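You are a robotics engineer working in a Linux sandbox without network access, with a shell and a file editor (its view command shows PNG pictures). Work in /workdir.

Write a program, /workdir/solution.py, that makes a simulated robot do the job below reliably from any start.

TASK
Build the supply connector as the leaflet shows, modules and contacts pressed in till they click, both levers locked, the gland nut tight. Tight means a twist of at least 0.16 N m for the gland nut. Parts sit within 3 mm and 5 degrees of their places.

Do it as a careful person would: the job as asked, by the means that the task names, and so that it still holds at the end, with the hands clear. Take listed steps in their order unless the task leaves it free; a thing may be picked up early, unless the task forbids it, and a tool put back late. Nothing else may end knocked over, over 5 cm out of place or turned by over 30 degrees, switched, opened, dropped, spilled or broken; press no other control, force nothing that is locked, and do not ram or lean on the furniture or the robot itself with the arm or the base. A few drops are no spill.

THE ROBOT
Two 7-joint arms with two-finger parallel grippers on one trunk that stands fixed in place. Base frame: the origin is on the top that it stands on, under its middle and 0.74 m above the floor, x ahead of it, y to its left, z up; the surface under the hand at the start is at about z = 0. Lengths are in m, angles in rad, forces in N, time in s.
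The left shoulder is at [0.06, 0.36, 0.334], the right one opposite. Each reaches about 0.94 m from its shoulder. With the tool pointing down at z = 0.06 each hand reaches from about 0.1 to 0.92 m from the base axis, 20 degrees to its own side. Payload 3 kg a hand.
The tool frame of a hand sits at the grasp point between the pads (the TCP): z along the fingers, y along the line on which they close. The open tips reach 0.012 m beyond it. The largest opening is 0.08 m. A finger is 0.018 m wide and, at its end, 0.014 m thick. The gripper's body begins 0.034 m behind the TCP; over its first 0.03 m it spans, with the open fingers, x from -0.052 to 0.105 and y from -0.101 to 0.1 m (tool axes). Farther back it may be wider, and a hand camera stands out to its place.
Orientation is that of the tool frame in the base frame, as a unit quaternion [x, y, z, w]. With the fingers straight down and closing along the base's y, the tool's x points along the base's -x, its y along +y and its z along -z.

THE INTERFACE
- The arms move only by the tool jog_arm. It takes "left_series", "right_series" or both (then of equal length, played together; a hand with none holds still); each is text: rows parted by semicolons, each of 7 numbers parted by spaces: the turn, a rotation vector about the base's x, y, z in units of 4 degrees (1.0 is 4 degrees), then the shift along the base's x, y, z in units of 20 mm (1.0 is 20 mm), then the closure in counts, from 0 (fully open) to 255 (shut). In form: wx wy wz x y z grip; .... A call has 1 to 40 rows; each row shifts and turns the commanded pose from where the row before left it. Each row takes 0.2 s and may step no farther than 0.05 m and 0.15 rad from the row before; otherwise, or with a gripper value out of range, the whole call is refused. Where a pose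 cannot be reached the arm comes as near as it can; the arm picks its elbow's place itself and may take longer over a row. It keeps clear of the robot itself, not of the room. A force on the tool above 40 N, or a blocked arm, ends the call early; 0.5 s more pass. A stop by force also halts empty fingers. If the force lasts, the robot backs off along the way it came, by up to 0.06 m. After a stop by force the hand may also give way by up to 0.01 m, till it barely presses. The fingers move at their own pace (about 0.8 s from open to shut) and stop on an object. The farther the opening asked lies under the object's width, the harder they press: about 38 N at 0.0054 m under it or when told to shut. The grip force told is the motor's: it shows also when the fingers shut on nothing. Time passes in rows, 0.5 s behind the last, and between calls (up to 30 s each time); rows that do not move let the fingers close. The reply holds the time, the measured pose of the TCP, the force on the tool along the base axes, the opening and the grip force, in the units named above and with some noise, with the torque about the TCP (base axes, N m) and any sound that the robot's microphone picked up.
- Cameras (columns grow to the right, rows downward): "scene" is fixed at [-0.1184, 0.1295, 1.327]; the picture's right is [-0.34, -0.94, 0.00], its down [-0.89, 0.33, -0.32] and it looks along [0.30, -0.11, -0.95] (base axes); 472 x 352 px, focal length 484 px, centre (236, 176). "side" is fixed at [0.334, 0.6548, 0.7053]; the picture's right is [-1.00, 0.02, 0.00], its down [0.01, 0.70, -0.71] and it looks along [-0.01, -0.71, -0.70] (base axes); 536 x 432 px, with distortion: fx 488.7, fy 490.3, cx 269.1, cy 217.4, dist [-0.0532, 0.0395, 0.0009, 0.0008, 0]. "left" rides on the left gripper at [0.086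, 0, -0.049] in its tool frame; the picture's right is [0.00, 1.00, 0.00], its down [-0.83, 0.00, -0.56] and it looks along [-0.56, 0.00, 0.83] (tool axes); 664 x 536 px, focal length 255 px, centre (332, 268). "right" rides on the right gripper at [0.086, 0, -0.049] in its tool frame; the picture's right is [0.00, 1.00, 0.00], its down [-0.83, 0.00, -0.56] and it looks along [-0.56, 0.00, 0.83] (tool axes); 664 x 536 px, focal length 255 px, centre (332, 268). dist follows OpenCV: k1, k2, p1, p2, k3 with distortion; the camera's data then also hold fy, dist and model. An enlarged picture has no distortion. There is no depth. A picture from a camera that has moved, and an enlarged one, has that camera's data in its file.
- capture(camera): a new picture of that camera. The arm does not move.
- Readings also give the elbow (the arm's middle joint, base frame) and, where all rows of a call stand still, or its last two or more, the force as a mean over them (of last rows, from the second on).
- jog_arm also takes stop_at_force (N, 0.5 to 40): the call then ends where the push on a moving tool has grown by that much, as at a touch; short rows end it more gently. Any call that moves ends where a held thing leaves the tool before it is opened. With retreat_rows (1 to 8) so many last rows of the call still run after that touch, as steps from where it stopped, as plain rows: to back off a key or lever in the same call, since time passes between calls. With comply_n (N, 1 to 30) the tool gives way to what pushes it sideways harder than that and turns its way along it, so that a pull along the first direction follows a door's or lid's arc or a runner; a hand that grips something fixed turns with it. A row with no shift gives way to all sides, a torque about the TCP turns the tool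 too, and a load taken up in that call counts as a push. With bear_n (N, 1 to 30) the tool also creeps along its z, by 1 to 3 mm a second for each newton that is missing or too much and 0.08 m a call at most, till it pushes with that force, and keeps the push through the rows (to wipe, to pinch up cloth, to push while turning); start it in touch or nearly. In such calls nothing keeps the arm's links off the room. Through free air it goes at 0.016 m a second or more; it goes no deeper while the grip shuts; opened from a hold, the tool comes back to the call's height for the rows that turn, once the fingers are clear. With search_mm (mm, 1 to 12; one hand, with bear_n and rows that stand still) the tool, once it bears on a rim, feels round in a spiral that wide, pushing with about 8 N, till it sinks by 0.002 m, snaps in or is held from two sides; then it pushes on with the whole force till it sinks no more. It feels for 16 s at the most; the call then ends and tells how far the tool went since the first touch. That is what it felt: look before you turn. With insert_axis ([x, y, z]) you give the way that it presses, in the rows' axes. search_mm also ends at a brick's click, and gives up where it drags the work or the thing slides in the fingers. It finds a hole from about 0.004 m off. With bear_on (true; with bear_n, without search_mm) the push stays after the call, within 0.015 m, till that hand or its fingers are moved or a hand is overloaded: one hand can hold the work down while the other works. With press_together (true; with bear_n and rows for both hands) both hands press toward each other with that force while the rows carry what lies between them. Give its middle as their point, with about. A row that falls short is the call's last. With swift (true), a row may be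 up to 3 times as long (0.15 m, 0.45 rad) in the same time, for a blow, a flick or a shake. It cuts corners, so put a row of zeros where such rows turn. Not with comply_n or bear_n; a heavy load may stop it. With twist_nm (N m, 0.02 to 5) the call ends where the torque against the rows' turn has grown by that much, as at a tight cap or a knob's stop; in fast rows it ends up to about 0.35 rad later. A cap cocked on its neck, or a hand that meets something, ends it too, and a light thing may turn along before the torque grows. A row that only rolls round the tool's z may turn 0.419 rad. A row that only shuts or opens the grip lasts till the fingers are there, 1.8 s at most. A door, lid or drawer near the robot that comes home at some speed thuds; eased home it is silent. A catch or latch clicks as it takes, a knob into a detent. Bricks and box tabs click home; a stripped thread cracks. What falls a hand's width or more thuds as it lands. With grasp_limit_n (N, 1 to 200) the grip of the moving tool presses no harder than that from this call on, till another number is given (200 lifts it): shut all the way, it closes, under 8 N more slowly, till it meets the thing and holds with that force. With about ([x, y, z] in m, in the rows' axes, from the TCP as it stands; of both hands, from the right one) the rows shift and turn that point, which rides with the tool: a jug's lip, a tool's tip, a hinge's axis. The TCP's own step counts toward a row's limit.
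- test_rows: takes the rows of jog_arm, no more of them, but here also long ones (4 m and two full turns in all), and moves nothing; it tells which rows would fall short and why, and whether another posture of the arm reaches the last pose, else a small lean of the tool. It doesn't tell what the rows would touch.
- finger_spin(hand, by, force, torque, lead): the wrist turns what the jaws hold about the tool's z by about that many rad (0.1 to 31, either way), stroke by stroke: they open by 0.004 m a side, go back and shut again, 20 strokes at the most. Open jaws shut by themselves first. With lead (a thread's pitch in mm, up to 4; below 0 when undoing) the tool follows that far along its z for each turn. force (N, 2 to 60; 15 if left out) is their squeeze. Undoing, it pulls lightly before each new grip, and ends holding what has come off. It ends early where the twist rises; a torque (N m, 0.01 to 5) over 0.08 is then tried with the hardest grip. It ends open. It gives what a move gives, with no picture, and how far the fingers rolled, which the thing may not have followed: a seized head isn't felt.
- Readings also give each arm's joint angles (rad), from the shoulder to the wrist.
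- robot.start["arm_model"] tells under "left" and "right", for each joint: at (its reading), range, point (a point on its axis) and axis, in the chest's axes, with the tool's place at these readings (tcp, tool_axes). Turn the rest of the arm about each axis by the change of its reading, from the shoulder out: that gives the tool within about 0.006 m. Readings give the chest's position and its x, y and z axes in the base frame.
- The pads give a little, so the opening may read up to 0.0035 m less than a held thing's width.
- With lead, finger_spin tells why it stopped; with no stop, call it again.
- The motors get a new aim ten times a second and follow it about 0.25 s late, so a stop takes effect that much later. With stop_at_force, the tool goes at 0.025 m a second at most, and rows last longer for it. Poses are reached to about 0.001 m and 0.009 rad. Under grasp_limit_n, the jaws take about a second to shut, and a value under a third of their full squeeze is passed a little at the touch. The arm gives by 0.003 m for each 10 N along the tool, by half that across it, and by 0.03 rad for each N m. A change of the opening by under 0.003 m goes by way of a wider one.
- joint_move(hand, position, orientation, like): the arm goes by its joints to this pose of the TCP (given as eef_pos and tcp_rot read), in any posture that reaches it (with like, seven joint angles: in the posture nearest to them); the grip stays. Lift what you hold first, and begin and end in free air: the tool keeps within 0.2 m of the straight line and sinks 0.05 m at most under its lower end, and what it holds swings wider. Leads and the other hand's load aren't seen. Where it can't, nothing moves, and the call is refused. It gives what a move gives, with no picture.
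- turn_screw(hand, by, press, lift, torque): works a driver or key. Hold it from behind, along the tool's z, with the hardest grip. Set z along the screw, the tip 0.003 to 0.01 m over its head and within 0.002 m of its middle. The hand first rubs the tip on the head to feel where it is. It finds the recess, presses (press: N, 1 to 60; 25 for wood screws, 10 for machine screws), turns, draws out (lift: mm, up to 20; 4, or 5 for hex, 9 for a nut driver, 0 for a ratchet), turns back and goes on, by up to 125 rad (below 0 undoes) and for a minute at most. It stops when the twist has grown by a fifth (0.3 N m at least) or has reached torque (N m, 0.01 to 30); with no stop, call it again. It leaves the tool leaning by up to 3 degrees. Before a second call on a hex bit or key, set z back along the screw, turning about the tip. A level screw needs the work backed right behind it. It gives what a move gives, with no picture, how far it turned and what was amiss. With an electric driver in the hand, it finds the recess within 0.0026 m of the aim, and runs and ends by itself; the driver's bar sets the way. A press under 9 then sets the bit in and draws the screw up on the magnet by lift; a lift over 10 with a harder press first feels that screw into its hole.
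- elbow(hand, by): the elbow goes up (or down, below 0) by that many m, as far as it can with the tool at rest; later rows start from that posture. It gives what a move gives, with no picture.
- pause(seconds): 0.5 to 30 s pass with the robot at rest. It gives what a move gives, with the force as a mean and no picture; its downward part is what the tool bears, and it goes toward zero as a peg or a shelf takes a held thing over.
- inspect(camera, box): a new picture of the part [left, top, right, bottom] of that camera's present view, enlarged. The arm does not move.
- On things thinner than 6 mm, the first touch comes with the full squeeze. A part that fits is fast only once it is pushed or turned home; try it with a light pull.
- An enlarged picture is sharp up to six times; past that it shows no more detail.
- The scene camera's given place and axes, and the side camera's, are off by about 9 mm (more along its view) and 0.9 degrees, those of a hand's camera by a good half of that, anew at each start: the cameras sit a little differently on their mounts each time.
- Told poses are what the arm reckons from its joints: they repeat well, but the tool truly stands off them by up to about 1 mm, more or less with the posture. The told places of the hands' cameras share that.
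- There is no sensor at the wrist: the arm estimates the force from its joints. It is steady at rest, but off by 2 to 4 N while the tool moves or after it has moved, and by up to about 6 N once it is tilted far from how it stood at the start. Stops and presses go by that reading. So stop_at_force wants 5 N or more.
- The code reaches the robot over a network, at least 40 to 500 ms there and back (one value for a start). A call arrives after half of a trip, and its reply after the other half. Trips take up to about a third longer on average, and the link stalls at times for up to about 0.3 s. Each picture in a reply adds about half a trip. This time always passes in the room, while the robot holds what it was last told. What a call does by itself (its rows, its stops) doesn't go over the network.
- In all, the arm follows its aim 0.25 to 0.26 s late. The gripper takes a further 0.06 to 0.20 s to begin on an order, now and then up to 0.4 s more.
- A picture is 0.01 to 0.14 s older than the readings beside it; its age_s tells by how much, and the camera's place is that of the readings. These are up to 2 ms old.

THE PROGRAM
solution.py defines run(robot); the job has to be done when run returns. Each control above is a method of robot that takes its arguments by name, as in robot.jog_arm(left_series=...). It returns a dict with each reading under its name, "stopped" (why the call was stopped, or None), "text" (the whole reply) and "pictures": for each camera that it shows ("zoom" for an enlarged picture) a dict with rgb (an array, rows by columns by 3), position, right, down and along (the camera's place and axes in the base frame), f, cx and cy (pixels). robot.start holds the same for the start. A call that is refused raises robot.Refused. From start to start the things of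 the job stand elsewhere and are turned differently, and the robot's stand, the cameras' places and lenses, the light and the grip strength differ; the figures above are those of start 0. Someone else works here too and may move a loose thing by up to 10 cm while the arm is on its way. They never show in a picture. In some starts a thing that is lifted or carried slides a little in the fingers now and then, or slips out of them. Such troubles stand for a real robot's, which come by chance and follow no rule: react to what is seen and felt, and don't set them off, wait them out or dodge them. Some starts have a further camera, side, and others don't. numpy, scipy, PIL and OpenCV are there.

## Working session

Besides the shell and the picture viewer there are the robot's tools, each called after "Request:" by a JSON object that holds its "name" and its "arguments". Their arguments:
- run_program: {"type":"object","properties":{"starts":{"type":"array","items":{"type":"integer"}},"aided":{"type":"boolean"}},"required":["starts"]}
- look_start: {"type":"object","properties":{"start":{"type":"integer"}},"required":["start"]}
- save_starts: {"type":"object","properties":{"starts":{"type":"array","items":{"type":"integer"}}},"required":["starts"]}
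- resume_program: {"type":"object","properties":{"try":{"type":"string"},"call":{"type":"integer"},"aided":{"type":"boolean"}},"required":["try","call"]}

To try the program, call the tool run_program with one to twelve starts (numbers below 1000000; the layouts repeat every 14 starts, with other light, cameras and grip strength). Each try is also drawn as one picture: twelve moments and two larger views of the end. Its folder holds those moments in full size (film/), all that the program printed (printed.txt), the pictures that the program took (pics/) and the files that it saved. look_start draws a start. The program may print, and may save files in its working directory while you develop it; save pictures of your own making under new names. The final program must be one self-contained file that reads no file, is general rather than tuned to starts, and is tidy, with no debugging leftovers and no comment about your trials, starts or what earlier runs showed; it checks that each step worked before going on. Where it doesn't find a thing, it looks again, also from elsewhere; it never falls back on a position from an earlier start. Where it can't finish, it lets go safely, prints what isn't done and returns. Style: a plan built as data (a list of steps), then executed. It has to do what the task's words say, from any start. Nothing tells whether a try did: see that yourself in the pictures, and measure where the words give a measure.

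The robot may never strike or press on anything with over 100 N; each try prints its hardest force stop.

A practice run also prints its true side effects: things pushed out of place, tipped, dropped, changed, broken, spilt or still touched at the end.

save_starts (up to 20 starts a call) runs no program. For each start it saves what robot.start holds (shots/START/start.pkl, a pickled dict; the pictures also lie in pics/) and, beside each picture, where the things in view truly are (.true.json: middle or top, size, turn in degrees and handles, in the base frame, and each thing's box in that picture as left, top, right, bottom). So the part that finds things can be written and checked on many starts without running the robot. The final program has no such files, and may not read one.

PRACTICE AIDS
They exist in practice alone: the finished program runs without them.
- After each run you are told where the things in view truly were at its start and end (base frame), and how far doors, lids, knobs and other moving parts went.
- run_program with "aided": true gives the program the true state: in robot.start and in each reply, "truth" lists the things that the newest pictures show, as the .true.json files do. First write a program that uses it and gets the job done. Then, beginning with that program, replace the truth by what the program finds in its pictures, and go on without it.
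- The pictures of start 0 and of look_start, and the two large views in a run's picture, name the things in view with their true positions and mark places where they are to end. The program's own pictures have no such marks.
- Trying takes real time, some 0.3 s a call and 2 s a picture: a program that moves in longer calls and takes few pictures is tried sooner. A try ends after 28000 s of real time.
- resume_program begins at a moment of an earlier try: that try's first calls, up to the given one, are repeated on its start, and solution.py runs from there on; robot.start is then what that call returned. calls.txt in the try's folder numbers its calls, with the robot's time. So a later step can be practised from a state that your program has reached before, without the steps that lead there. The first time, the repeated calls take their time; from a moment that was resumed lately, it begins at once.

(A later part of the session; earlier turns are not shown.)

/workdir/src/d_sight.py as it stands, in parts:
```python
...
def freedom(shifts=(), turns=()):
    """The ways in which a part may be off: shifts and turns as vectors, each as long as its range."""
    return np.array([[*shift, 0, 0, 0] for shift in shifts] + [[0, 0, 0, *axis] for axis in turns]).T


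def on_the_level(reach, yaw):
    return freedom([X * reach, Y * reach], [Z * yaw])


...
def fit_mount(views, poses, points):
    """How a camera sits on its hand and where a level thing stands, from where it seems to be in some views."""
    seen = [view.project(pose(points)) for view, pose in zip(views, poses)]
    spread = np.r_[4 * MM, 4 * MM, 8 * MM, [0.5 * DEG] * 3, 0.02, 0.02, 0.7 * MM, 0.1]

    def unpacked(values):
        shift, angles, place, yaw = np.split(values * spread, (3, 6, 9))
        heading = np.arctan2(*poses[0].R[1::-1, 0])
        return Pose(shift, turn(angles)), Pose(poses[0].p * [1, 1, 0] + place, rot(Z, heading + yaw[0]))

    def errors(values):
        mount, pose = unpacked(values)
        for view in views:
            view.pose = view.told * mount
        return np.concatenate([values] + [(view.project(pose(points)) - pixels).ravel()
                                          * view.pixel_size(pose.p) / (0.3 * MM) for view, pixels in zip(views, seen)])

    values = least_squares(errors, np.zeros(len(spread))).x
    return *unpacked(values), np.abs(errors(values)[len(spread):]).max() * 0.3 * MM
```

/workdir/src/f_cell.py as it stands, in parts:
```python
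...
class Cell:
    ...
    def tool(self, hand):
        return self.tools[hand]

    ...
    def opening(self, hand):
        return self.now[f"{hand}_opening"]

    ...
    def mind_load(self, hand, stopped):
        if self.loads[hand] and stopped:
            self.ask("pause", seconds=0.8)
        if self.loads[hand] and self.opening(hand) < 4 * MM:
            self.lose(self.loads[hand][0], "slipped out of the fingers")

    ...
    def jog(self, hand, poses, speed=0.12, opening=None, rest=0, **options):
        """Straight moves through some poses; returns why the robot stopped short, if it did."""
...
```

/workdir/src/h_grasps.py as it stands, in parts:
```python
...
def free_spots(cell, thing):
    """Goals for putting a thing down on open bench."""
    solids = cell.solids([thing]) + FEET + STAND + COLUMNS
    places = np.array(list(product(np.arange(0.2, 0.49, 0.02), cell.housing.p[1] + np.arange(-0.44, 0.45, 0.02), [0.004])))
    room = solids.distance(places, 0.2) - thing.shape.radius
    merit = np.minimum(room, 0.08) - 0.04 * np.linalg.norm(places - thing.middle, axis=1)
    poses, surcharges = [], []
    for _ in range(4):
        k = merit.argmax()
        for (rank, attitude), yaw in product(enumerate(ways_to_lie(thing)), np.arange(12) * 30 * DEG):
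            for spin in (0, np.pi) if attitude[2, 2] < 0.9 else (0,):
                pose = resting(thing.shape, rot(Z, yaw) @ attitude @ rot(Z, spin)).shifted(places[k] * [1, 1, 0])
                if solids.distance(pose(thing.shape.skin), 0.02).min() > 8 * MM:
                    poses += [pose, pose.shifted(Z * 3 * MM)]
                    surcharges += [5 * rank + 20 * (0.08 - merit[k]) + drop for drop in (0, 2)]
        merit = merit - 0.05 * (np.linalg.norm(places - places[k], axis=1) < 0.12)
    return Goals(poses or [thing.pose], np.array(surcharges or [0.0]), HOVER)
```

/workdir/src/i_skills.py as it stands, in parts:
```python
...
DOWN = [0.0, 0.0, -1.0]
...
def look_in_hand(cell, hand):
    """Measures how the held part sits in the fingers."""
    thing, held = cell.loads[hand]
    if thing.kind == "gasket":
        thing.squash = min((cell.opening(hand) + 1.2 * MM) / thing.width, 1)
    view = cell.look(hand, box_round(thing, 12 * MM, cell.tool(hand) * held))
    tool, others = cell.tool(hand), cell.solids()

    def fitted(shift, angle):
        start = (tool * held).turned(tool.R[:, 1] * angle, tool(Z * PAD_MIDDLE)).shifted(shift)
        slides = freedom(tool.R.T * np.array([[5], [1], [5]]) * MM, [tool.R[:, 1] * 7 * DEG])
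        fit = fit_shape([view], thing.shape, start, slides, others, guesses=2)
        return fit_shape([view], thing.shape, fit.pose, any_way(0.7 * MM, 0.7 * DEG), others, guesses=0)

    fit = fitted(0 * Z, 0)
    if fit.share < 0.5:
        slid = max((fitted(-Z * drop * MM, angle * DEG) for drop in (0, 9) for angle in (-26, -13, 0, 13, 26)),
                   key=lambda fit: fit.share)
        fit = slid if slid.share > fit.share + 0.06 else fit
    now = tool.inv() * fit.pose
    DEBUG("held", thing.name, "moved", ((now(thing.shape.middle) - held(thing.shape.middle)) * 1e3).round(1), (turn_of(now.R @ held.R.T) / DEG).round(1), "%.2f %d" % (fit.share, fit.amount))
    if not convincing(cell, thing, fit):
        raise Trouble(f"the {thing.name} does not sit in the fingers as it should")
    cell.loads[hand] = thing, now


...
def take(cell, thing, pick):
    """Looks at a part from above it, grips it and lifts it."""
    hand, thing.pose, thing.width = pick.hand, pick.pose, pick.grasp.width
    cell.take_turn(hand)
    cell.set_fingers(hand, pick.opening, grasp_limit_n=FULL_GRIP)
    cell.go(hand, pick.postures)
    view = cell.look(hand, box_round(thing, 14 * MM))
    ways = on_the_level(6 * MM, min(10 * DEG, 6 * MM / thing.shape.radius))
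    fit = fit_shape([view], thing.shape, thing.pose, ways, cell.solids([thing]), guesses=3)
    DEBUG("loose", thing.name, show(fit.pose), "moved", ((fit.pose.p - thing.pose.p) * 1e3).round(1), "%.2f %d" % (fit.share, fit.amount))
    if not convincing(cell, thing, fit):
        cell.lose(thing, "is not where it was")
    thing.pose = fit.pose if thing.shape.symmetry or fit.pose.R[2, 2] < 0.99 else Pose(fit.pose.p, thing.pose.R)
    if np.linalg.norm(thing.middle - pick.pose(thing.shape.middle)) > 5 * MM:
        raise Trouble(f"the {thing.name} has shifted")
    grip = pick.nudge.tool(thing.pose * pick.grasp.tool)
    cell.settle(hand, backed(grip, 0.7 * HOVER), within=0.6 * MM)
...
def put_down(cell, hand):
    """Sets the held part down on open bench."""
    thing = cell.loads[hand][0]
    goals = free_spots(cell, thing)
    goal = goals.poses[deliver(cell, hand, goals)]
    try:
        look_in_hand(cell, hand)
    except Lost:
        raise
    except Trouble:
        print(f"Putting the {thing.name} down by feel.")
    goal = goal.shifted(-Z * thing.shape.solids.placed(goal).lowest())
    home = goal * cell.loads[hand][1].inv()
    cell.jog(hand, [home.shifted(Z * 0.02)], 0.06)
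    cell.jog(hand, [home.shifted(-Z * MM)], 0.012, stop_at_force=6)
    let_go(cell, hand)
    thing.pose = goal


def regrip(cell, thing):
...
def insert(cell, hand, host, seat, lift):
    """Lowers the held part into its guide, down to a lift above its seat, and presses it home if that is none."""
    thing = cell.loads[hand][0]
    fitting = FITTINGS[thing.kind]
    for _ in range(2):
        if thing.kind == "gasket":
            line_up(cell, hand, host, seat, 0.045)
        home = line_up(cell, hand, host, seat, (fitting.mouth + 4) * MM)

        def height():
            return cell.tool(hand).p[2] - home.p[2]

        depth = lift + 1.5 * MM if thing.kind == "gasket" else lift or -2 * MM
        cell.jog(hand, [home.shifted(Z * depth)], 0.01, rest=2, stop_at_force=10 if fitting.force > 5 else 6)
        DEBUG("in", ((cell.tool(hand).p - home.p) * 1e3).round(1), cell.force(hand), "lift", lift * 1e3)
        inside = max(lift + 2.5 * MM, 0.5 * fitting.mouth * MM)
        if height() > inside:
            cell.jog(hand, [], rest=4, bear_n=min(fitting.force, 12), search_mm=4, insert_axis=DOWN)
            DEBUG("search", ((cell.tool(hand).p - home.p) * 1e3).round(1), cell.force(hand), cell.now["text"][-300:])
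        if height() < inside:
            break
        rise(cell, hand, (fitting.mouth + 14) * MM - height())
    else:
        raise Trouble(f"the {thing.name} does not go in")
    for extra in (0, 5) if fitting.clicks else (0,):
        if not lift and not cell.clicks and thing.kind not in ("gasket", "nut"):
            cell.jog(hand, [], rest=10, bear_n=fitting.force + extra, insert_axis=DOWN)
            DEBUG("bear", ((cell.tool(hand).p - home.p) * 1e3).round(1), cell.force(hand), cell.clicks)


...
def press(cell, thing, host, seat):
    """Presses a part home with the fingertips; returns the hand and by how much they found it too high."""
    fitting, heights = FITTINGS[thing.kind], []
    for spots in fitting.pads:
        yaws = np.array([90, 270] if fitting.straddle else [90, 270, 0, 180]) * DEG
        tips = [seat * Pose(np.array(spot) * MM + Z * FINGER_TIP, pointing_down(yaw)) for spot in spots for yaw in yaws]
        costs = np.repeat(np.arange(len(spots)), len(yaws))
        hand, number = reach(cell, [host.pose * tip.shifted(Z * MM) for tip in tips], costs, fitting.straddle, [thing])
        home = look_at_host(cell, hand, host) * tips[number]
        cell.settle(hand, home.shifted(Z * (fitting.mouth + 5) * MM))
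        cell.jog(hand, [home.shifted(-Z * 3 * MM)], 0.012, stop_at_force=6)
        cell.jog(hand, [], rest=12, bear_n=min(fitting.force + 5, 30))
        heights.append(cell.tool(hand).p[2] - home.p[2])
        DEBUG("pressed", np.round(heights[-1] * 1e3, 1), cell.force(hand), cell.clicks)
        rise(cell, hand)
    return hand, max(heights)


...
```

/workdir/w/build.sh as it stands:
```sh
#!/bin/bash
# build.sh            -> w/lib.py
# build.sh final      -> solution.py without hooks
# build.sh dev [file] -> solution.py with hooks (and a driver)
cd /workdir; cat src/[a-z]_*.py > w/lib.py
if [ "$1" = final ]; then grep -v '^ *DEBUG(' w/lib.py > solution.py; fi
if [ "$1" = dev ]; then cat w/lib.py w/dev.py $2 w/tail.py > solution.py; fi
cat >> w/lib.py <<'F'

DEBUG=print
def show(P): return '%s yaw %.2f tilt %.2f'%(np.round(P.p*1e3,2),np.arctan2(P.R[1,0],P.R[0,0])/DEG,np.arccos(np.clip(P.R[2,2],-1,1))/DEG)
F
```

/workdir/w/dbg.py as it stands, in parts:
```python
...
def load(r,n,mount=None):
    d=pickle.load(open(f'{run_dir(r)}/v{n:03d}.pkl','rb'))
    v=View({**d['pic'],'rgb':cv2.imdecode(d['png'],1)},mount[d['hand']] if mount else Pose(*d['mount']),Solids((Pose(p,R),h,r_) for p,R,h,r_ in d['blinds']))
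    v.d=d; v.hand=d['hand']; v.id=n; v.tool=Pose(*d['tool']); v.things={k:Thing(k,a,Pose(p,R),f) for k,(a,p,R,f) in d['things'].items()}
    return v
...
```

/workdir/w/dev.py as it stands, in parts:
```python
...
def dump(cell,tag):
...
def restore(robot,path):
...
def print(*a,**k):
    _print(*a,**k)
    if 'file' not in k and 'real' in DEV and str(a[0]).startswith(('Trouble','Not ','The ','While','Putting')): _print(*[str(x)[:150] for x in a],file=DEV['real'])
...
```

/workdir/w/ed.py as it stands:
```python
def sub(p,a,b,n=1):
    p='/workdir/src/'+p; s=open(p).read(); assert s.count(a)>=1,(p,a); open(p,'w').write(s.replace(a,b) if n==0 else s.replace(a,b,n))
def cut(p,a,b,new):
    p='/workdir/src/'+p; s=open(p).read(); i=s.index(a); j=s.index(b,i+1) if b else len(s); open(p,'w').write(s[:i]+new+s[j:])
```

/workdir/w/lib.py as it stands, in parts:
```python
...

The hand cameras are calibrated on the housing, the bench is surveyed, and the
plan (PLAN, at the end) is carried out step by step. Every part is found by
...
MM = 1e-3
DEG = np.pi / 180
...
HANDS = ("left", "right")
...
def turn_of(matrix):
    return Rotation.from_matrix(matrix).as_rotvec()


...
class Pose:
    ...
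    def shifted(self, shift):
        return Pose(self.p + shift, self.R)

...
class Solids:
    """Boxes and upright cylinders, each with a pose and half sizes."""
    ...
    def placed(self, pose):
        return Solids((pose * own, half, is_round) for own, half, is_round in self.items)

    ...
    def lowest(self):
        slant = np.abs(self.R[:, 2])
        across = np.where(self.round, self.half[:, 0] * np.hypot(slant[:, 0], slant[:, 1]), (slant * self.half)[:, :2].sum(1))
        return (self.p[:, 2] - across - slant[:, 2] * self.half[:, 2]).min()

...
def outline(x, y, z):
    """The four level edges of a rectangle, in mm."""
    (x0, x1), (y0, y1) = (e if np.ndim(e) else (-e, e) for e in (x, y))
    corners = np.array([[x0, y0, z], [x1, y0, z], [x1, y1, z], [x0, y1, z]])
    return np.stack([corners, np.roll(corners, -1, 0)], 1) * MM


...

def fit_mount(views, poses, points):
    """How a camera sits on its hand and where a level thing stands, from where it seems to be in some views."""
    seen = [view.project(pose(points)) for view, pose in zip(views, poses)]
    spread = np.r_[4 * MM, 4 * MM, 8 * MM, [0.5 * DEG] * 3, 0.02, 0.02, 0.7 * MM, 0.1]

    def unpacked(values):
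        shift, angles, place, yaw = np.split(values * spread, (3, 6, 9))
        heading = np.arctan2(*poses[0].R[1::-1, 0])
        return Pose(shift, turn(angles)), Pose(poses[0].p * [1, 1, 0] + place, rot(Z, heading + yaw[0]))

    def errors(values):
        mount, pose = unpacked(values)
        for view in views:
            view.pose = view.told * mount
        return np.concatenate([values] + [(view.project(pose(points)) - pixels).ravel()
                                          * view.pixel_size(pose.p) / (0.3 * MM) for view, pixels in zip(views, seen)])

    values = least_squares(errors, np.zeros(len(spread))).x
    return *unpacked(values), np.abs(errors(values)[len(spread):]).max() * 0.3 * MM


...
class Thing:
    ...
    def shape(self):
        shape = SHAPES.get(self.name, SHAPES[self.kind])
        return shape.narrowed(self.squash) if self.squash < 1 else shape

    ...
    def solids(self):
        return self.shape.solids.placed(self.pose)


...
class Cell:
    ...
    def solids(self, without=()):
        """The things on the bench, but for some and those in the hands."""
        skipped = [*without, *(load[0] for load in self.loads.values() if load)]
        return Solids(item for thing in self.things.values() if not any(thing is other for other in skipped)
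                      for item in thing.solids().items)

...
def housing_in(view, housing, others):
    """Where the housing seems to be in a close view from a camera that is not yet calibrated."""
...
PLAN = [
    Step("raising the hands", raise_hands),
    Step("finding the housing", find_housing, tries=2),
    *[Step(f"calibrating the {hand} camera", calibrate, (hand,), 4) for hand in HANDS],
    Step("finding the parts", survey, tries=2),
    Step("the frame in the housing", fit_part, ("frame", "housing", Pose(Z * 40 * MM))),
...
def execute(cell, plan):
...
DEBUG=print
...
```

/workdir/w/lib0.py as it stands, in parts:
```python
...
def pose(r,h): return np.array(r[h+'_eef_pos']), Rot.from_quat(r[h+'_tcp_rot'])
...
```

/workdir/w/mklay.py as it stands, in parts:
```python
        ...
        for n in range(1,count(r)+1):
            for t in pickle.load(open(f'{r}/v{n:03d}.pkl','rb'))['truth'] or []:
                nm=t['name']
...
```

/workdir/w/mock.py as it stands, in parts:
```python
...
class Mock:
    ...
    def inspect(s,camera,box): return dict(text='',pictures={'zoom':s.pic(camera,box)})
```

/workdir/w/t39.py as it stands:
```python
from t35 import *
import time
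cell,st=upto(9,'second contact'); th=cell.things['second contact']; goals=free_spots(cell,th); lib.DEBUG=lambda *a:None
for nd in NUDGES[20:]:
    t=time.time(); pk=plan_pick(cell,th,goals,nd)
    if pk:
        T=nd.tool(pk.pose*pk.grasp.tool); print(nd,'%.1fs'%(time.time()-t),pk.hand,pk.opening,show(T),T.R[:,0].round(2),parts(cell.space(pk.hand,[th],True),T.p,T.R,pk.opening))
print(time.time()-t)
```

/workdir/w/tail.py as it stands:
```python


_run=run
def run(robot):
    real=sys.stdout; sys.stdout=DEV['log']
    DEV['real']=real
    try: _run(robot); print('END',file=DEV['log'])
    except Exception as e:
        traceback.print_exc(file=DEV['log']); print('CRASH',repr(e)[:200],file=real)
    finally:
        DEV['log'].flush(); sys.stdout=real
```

```bash
cd /workdir/w; python - <<'E'
from ed import *
sub('h_grasps.py','''                    poses += [pose, pose.shifted(Z * 3 * MM)]
                    surcharges += [5 * rank + 20 * (0.08 - merit[k]) + drop for drop in (0, 2)]''','''                    poses += [pose.shifted(Z * drop * MM) for drop in (0, 4)]
                    surcharges += [5 * rank + 20 * (0.08 - merit[k]) + drop for drop in (0, 4)]''')
sub('i_skills.py','''    goal = goal.shifted(-Z * thing.shape.solids.placed(goal).lowest())
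''','')
sub('i_skills.py','''    thing.pose = goal

''','''    thing.pose = goal.shifted(-Z * thing.shape.solids.placed(goal).lowest())

''')
E
cd ..; w/build.sh; cd w; python t39.py
```

```text
Nudge(skew=-0.29670597283903605, offset=-0.012, leeway=0.004) 0.7s right 0.042 [ 176.28 -307.44   16.01] yaw -106.00 tilt 125.00 [-0.16 -0.55  0.82] [-3, 0, 0, 15]
0.3421022891998291
```

```bash
cd /workdir/w; cat > t41.py <<'E'
from dbg import *
import lib,os,inspect
src=inspect.getsource(fit_mount)
data=pickle.load(open('calib.pkl','rb')) if os.path.exists('calib.pkl') else {}
for r in sorted(glob.glob('/workdir/runs/03[456]*')):
    ns=[n for n in range(1,16) if 'calibrate' in pickle.load(open(f'{r}/v{n:03d}.pkl','rb'))['caller']]
    V=[load(r,n,{h:Pose() for h in HANDS}) for n in ns]
    for h in HANDS:
        views=[v for v in V if v.hand==h][-4:]
        if (r,h) not in data:
            th=views[0].things; hs=th['housing']; oth=sum((t.solids() for n,t in th.items() if n!='housing'),Solids())
            data[r,h]=[(P.p,P.R) for P in (housing_in(v,hs,oth) for v in views)]
        poses=[Pose(*d) for d in data[r,h]]; out=''
        for zp in ('0.7 * MM','0.1 * MM'):
            ns_={**lib.__dict__}; exec(src.replace('0.7 * MM',zp),ns_)
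            for v in views: v.pose=v.told
            m,P,e=ns_['fit_mount'](views,poses,np.r_[outline(40,100,8)[:,0],outline(23,77,48)[:,0]])
            out+=' | %s %s P %s e %.2f'%((m.p*1e3).round(1),(turn_of(m.R)/DEG).round(2),(P.p*1e3).round(1),e*1e3)
        print(r[-7:],h[0],out)
pickle.dump(data,open('calib.pkl','wb'))
E
python t41.py
```

```text
start13 l  | [-1.3 -6.3 -3.5] [ 0.33  0.58 -0.63] P [253.7 -29.3   0.3] e 0.35 | [-1.4 -6.5 -3.2] [ 0.33  0.58 -0.63] P [253.7 -29.3   0. ] e 0.35
start13 r  | [ 7.7  0.3 -5.8] [-0.03 -0.48 -0.43] P [254.1 -29.5  -0.3] e 0.76 | [ 7.7  0.5 -6. ] [-0.03 -0.47 -0.45] P [254.1 -29.5  -0. ] e 0.77
start42 l  | [ 5.4  1.5 -2.9] [ 0.32 -0.02  0.51] P [254.9  20.2   0.3] e 0.36 | [ 5.4  1.4 -2.6] [ 0.33 -0.    0.48] P [254.9  20.2   0. ] e 0.36
start42 r  | [ 4.2  3.9 -9.6] [-0.05 -0.38  0.12] P [255.1  20.1   1.5] e 0.68 | [ 4.1  2.9 -8.8] [-0.05 -0.39  0.19] P [254.7  20.    0.1] e 0.67
start46 l  | [ 2.5 -6.8 -2.5] [-0.07  0.3  -0.26] P [ 254.9 -180.3    0. ] e 0.31 | [ 2.5 -6.8 -2.5] [-0.07  0.3  -0.26] P [ 254.9 -180.3    0. ] e 0.32
start46 r  | [ 5.7  0.3 -2.4] [ 0.08  0.55 -0.42] P [ 254.3 -180.4    0.2] e 0.33 | [ 5.7  0.2 -2.3] [ 0.09  0.54 -0.42] P [ 254.3 -180.4    0. ] e 0.31
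start48 l  | [ 0.3 -2.1  0.1] [0.21 0.27 0.26] P [ 254.2 -179.4    0.1] e 0.39 | [ 0.3 -2.2  0.1] [0.21 0.27 0.26] P [ 254.2 -179.4    0. ] e 0.39
start48 r  | [-0.5  3.3  1. ] [ 0.21  0.01 -0.44] P [ 254.3 -179.7   -0.8] e 0.50 | [-0.5  3.8  0.6] [ 0.2   0.01 -0.45] P [ 254.5 -179.6   -0. ] e 0.46
start49 l  | [-8.8 -0.3 -3.9] [-0.17 -0.1  -0.06] P [254.5 -79.9  -0. ] e 0.31 | [-8.8 -0.3 -3.9] [-0.17 -0.1  -0.06] P [254.5 -79.9  -0. ] e 0.31
start49 r  | [-0.6 -5.2 10.8] [ 0.1  -0.2   0.52] P [254.5 -79.9   0.3] e 0.37 | [-0.6 -5.4 11. ] [ 0.1  -0.2   0.53] P [254.4 -80.    0. ] e 0.36
start51 l  | [ 5.1  1.7 -4.3] [ 0.64  0.19 -0.21] P [256.1 -29.8   0.5] e 0.39 | [ 5.2  1.4 -4.1] [ 0.64  0.2  -0.24] P [256.  -29.8   0. ] e 0.39
start51 r  | [ 0.5 -2.1  5.9] [ 0.14 -0.02  0.19] P [255.3 -30.1   0.1] e 0.39 | [ 0.5 -2.2  5.9] [ 0.14 -0.02  0.2 ] P [255.2 -30.1   0. ] e 0.38
start52 l  | [ 1.1  2.5 -3.2] [0.15 0.27 0.57] P [255.8  19.1  -0.7] e 0.34 | [ 1.2  2.7 -3.7] [0.13 0.24 0.62] P [255.7  19.2  -0. ] e 0.36
start52 r  | [2.6 2.  3. ] [-0.36 -0.    0.16] P [255.7  19.5  -0.1] e 0.36 | [2.6 2.  2.9] [-0.36 -0.    0.15] P [255.7  19.5  -0. ] e 0.36
start54 l  | [-2.6  1.3  4.3] [-0.03 -0.22 -0.4 ] P [255.4 -80.2  -0.6] e 0.49 | [-2.6  1.7  3.9] [-0.03 -0.22 -0.37] P [255.6 -80.3  -0. ] e 0.50
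start54 r  | [ 5.  -1.1  8. ] [-0.02 -0.03  0.4 ] P [255.9 -79.8   1. ] e 0.34 | [ 4.9 -1.8  8.6] [-0.03 -0.04  0.48] P [255.7 -79.8   0.1] e 0.40
start54 l  | [-1.5  2.9  2.8] [ 0.01 -0.47 -0.36] P [255.7 -80.6   1.4] e 0.88 | [-1.7  2.1  3.7] [ 0.04 -0.47 -0.37] P [255.6 -80.5   0.1] e 1.04
start54 r  | [ 4.8 -1.8  9.1] [0.05 0.01 0.35] P [255.4 -79.9  -0.1] e 0.26 | [ 4.8 -1.8  9. ] [0.05 0.01 0.34] P [255.5 -79.8  -0. ] e 0.26
```

```bash
cd /workdir; grep -n "stops so far" runs/036*/calls.log | grep -v "so far: 0" | head -2 | cut -c1-600; grep -n "bear_n" runs/036*/calls.log | cut -c1-420
```

```text
500:250 t=375.3 jog_arm right {'right_series': 10, 'bear_n': 22, 'insert_axis': [0.0, 0.0, -1.0]} p [ 256.4 -110.2   71.7] F [-0.5, -1.1, -2.1] open 29.6 g 32.5  heard: snap | stops so far: 1, the hardest at 43 N | stopped in row 3 (right hand): the force on the tool passed its limit at 43 N (the readings are from after the stop); the commanded pose is now the measured one
501:251 t=376.9 pause right {'seconds': 0.8} p [ 256.4 -110.1   71.4] F [-0.6, -0.5, -2.0] open 29.6 g 33.3  stops so far: 1, the hardest at 43 N
226:102 t=154.2 jog_arm left {'left_series': 10, 'bear_n': 8, 'insert_axis': [0.0, 0.0, -1.0]} p [255.  -80.1  63.8] F [-0.7, 0.6, 6.7] open 38.0 g 32.9  
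308:144 t=212.8 jog_arm left {'left_series': 12, 'bear_n': 27} p [256.2 -30.2  90.8] F [-6.6, 5.7, 26.5] open 0.0 g 23.4  heard: snap
357:170 t=254.1 jog_arm left {'left_series': 10, 'bear_n': 22, 'insert_axis': [0.0, 0.0, -1.0]} p [256.  -51.1  73.6] F [-9.1, 4.7, 20.4] open 29.4 g 32.7  heard: snap
402:194 t=290.3 jog_arm right {'right_series': 10, 'bear_n': 22, 'insert_axis': [0.0, 0.0, -1.0]} p [256.3 -70.   73. ] F [-7.1, -5.2, 27.4] open 29.9 g 32.7  heard: snap
452:223 t=335.5 jog_arm left {'left_series': 10, 'bear_n': 22, 'insert_axis': [0.0, 0.0, -1.0]} p [255.9 -92.8  73.8] F [-6.6, 5.3, 21.7] open 29.4 g 33.7  heard: snap
500:250 t=375.3 jog_arm right {'right_series': 10, 'bear_n': 22, 'insert_axis': [0.0, 0.0, -1.0]} p [ 256.4 -110.2   71.7] F [-0.5, -1.1, -2.1] open 29.6 g 32.5  heard: snap | stops so far: 1, the hardest at 43 N | stopped in row 3 (right hand): the force on the tool passed its limit at 43 N (the readings are from after the stop); the commanded pose is now the measured one
550:277 t=417.0 jog_arm right {'right_series': 10, 'bear_n': 22, 'insert_axis': [0.0, 0.0, -1.0]} p [ 256.2 -132.6   72.3] F [1.3, 0.4, 23.5] open 29.4 g 33.0  heard: snap | stops so far: 1, the hardest at 43 N
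618:319 t=481.8 jog_arm left {'left_series': 12, 'bear_n': 30} p [264.7 -72.2 108.4] F [-3.4, 5.2, 28.7] open 0.0 g 25.9  heard: snap | stops so far: 1, the hardest at 43 N
665:345 t=525.7 jog_arm left {'left_series': 4, 'bear_n': 12, 'search_mm': 4, 'insert_axis': [0.0, 0.0, -1.0]} p [252.2 -70.6  98.3] F [-0.2, 0.1, 2.4] open 9.9 g 33.0  the left tool went since the first touch: [-0.0006, 0.0002, -0.0097] | stops so far: 1, the hardest at 43 N | stopped in row 4 (left hand): it sank and bears again, or is held from two sides; the commanded pose is now the measured one
689:356 t=545.4 jog_arm left {'left_series': 12, 'bear_n': 30} p [247.7 -72.6 108.7] F [-5.3, 4.6, 31.2] open 0.0 g 26.0  heard: snap | stops so far: 1, the hardest at 43 N
```

```bash
cd /workdir/w; python - <<'E'
from ed import *
sub('d_sight.py',"0.02, 0.02, 0.7 * MM, 0.1]","0.02, 0.02, 0.15 * MM, 0.1]")
p='i_skills.py'
sub(p,'''    ways = on_the_level(6 * MM, min(10 * DEG, 6 * MM / thing.shape.radius))
''','''    ways = freedom(np.diag([6, 6, 1.5]) * MM, [Z * min(10 * DEG, 6 * MM / thing.shape.radius)])
''')
sub(p,'''    if thing.kind == "gasket":
        thing.squash''','''    if thing.kind == "gasket" and thing.width > 0.02:
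        thing.squash''')
sub(p,'''    for extra in (0, 5) if fitting.clicks else (0,):
        if not lift and not cell.clicks and thing.kind not in ("gasket", "nut"):
            cell.jog(hand, [], rest=10, bear_n=fitting.force + extra, insert_axis=DOWN)
            DEBUG("bear", ((cell.tool(hand).p - home.p) * 1e3).round(1), cell.force(hand), cell.clicks)
''','''    if not lift and thing.kind not in ("gasket", "nut"):
        push_home(cell, hand, home, fitting)


def push_home(cell, hand, home, fitting):
    """Pushes straight down with the force for a fitting, and once more harder if that has to click and doesn't."""
    for force in (fitting.force, fitting.force + 7):
        cell.jog(hand, [cell.aims[hand].shifted(Z * (home.p[2] - cell.aims[hand].p[2] - force * 0.5 * MM))], 0.009,
                 rest=2, stop_at_force=force)
        DEBUG("push", force, ((cell.tool(hand).p - home.p) * 1e3).round(1), cell.force(hand), cell.clicks)
        if cell.clicks or not fitting.clicks:
            return
''')
sub(p,'''        cell.jog(hand, [home.shifted(-Z * 3 * MM)], 0.012, stop_at_force=6)
        cell.jog(hand, [], rest=12, bear_n=min(fitting.force + 5, 30))
''','''        push_home(cell, hand, home, fitting)
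''')
sub('f_cell.py',"if self.loads[hand] and self.opening(hand) < 4 * MM:","if self.loads[hand] and self.opening(hand) < min(4 * MM, self.loads[hand][0].width / 4):")
E
cd ..; grep "STATE 14_0" runs/036*/calls.log; cat > w/r.py <<'E'
def run(robot): execute(restore(robot,'/workdir/runs/036_start54/s14_0.pkl'), PLAN[14:])
E
w/build.sh dev w/r.py
```

```text
STATE 14_0 call 358
```

```bash
cd /workdir && ls runs | tail -5 && cat w/r.py && cat w/build.sh && wc -l src/* solution.py
```

```text
035_start52
035_start54
036_start54
037_start0
038_start0
def run(robot): execute(restore(robot,'/workdir/runs/036_start54/s14_0.pkl'), PLAN[14:])
#!/bin/bash
# build.sh            -> w/lib.py
# build.sh final      -> solution.py without hooks
# build.sh dev [file] -> solution.py with hooks (and a driver)
cd /workdir; cat src/[a-z]_*.py > w/lib.py
if [ "$1" = final ]; then grep -v '^ *DEBUG(' w/lib.py > solution.py; fi
if [ "$1" = dev ]; then cat w/lib.py w/dev.py $2 w/tail.py > solution.py; fi
cat >> w/lib.py <<'F'

DEBUG=print
def show(P): return '%s yaw %.2f tilt %.2f'%(np.round(P.p*1e3,2),np.arctan2(P.R[1,0],P.R[0,0])/DEG,np.arccos(np.clip(P.R[2,2],-1,1))/DEG)
F
   161 src/a_head.py
   138 src/b_kin.py
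   179 src/c_parts.py
   211 src/d_sight.py
   132 src/e_paths.py
   272 src/f_cell.py
   205 src/g_find.py
   309 src/g_survey.py
   221 src/h_grasps.py
   423 src/i_skills.py
   102 src/z_plan.py
  2449 solution.py
  4802 total
```

Request:
{"name": "resume_program", "arguments": {"try": "036_start54", "call": 358}}

```text
start 54: the program ran to its end; ended at 1319 s after 401 calls; force stops 1, the hardest at 40 N; side effects: none; picture: runs/039_start54/film.png
truly, at the start (base frame, m): module frame middle [0.399, -0.016, 0.009], turned 137.0 degrees; red gasket middle [0.197, -0.343, 0.013], turned -93.0 degrees; connector hood middle [0.374, -0.474, 0.04], turned 140.0 degrees; blue gland plug middle [0.253, -0.586, 0.012], turned 18.0 degrees; beige signal module middle [0.456, 0.159, 0.018], turned -37.0 degrees; blue air module middle [0.284, 0.396, 0.018], turned -19.0 degrees; black power module middle [0.296, 0.175, 0.022], turned 128.0 degrees; green data module middle [0.427, 0.088, 0.018], turned -110.0 degrees; orange motor module middle [0.241, 0.208, 0.022], turned 52.0 degrees; white coax module middle [0.057, 0.163, 0.018], turned 90.0 degrees; power contact middle [0.163, -0.008, 0.017], turned 91.0 degrees; power contact middle [0.32, -0.22, 0.017], turned 148.0 degrees; gland nut middle [0.329, -0.346, 0.013], turned 21.0 degrees; connector leaflet middle [0.607, -0.102, 0.133], turned -95.0 degrees; contact rack middle [0.37, -0.165, 0.009], turned -90.0 degrees; left locking lever middle [0.255, 0.023, 0.027], turned to 48.0 degrees (shut 0.0, open 48.0)
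truly, at the end (base frame, m): module frame middle [0.255, -0.077, 0.049], turned -90.0 degrees; red gasket middle [0.255, -0.08, 0.039], turned 90.0 degrees; connector hood middle [0.255, -0.08, 0.082], turned -90.0 degrees; blue gland plug middle [0.255, -0.08, 0.12], turned -133.0 degrees; beige signal module middle [0.254, -0.029, 0.061], turned -90.0 degrees; blue air module middle [0.255, -0.05, 0.061], turned 90.0 degrees; black power module middle [0.255, -0.07, 0.061], turned 91.0 degrees; green data module middle [0.255, -0.091, 0.061], turned -90.0 degrees; orange motor module middle [0.255, -0.111, 0.061], turned 91.0 degrees; white coax module middle [0.255, -0.132, 0.061], turned 90.0 degrees; power contact middle [0.263, -0.07, 0.08], turned -14.0 degrees; power contact middle [0.248, -0.07, 0.08], turned -179.0 degrees; gland nut middle [0.255, -0.08, 0.123], turned 60.0 degrees
truly, parts that move: left locking lever turns from 0 (shut) to 48 (open) degrees: 48 at the start, 0.1 to 48 on the way, 0.1 at the end; right locking lever turns from 0 (shut) to 48 (open) degrees: 48 at the start, -0 to 48 on the way, 0 at the end
Trouble with the gasket on the housing: the gasket slipped out of the fingers
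Trouble with the hood on the housing: the hood does not go in
Trouble with the hood on the housing: the hood does not go in
Trouble with the hood on the housing: the hood does not go in
Trouble with locking the left lever: the left lever is not locked
Trouble with locking the right lever: the right lever is not locked
Trouble with locking the right lever: the right lever is not locked
Trouble with the plug in the hood: the right arm cannot go there: it found no way there; nothing moved
Trouble with the plug in the hood: the right arm cannot go there: it found no way there; nothing moved
The connector is built.
```

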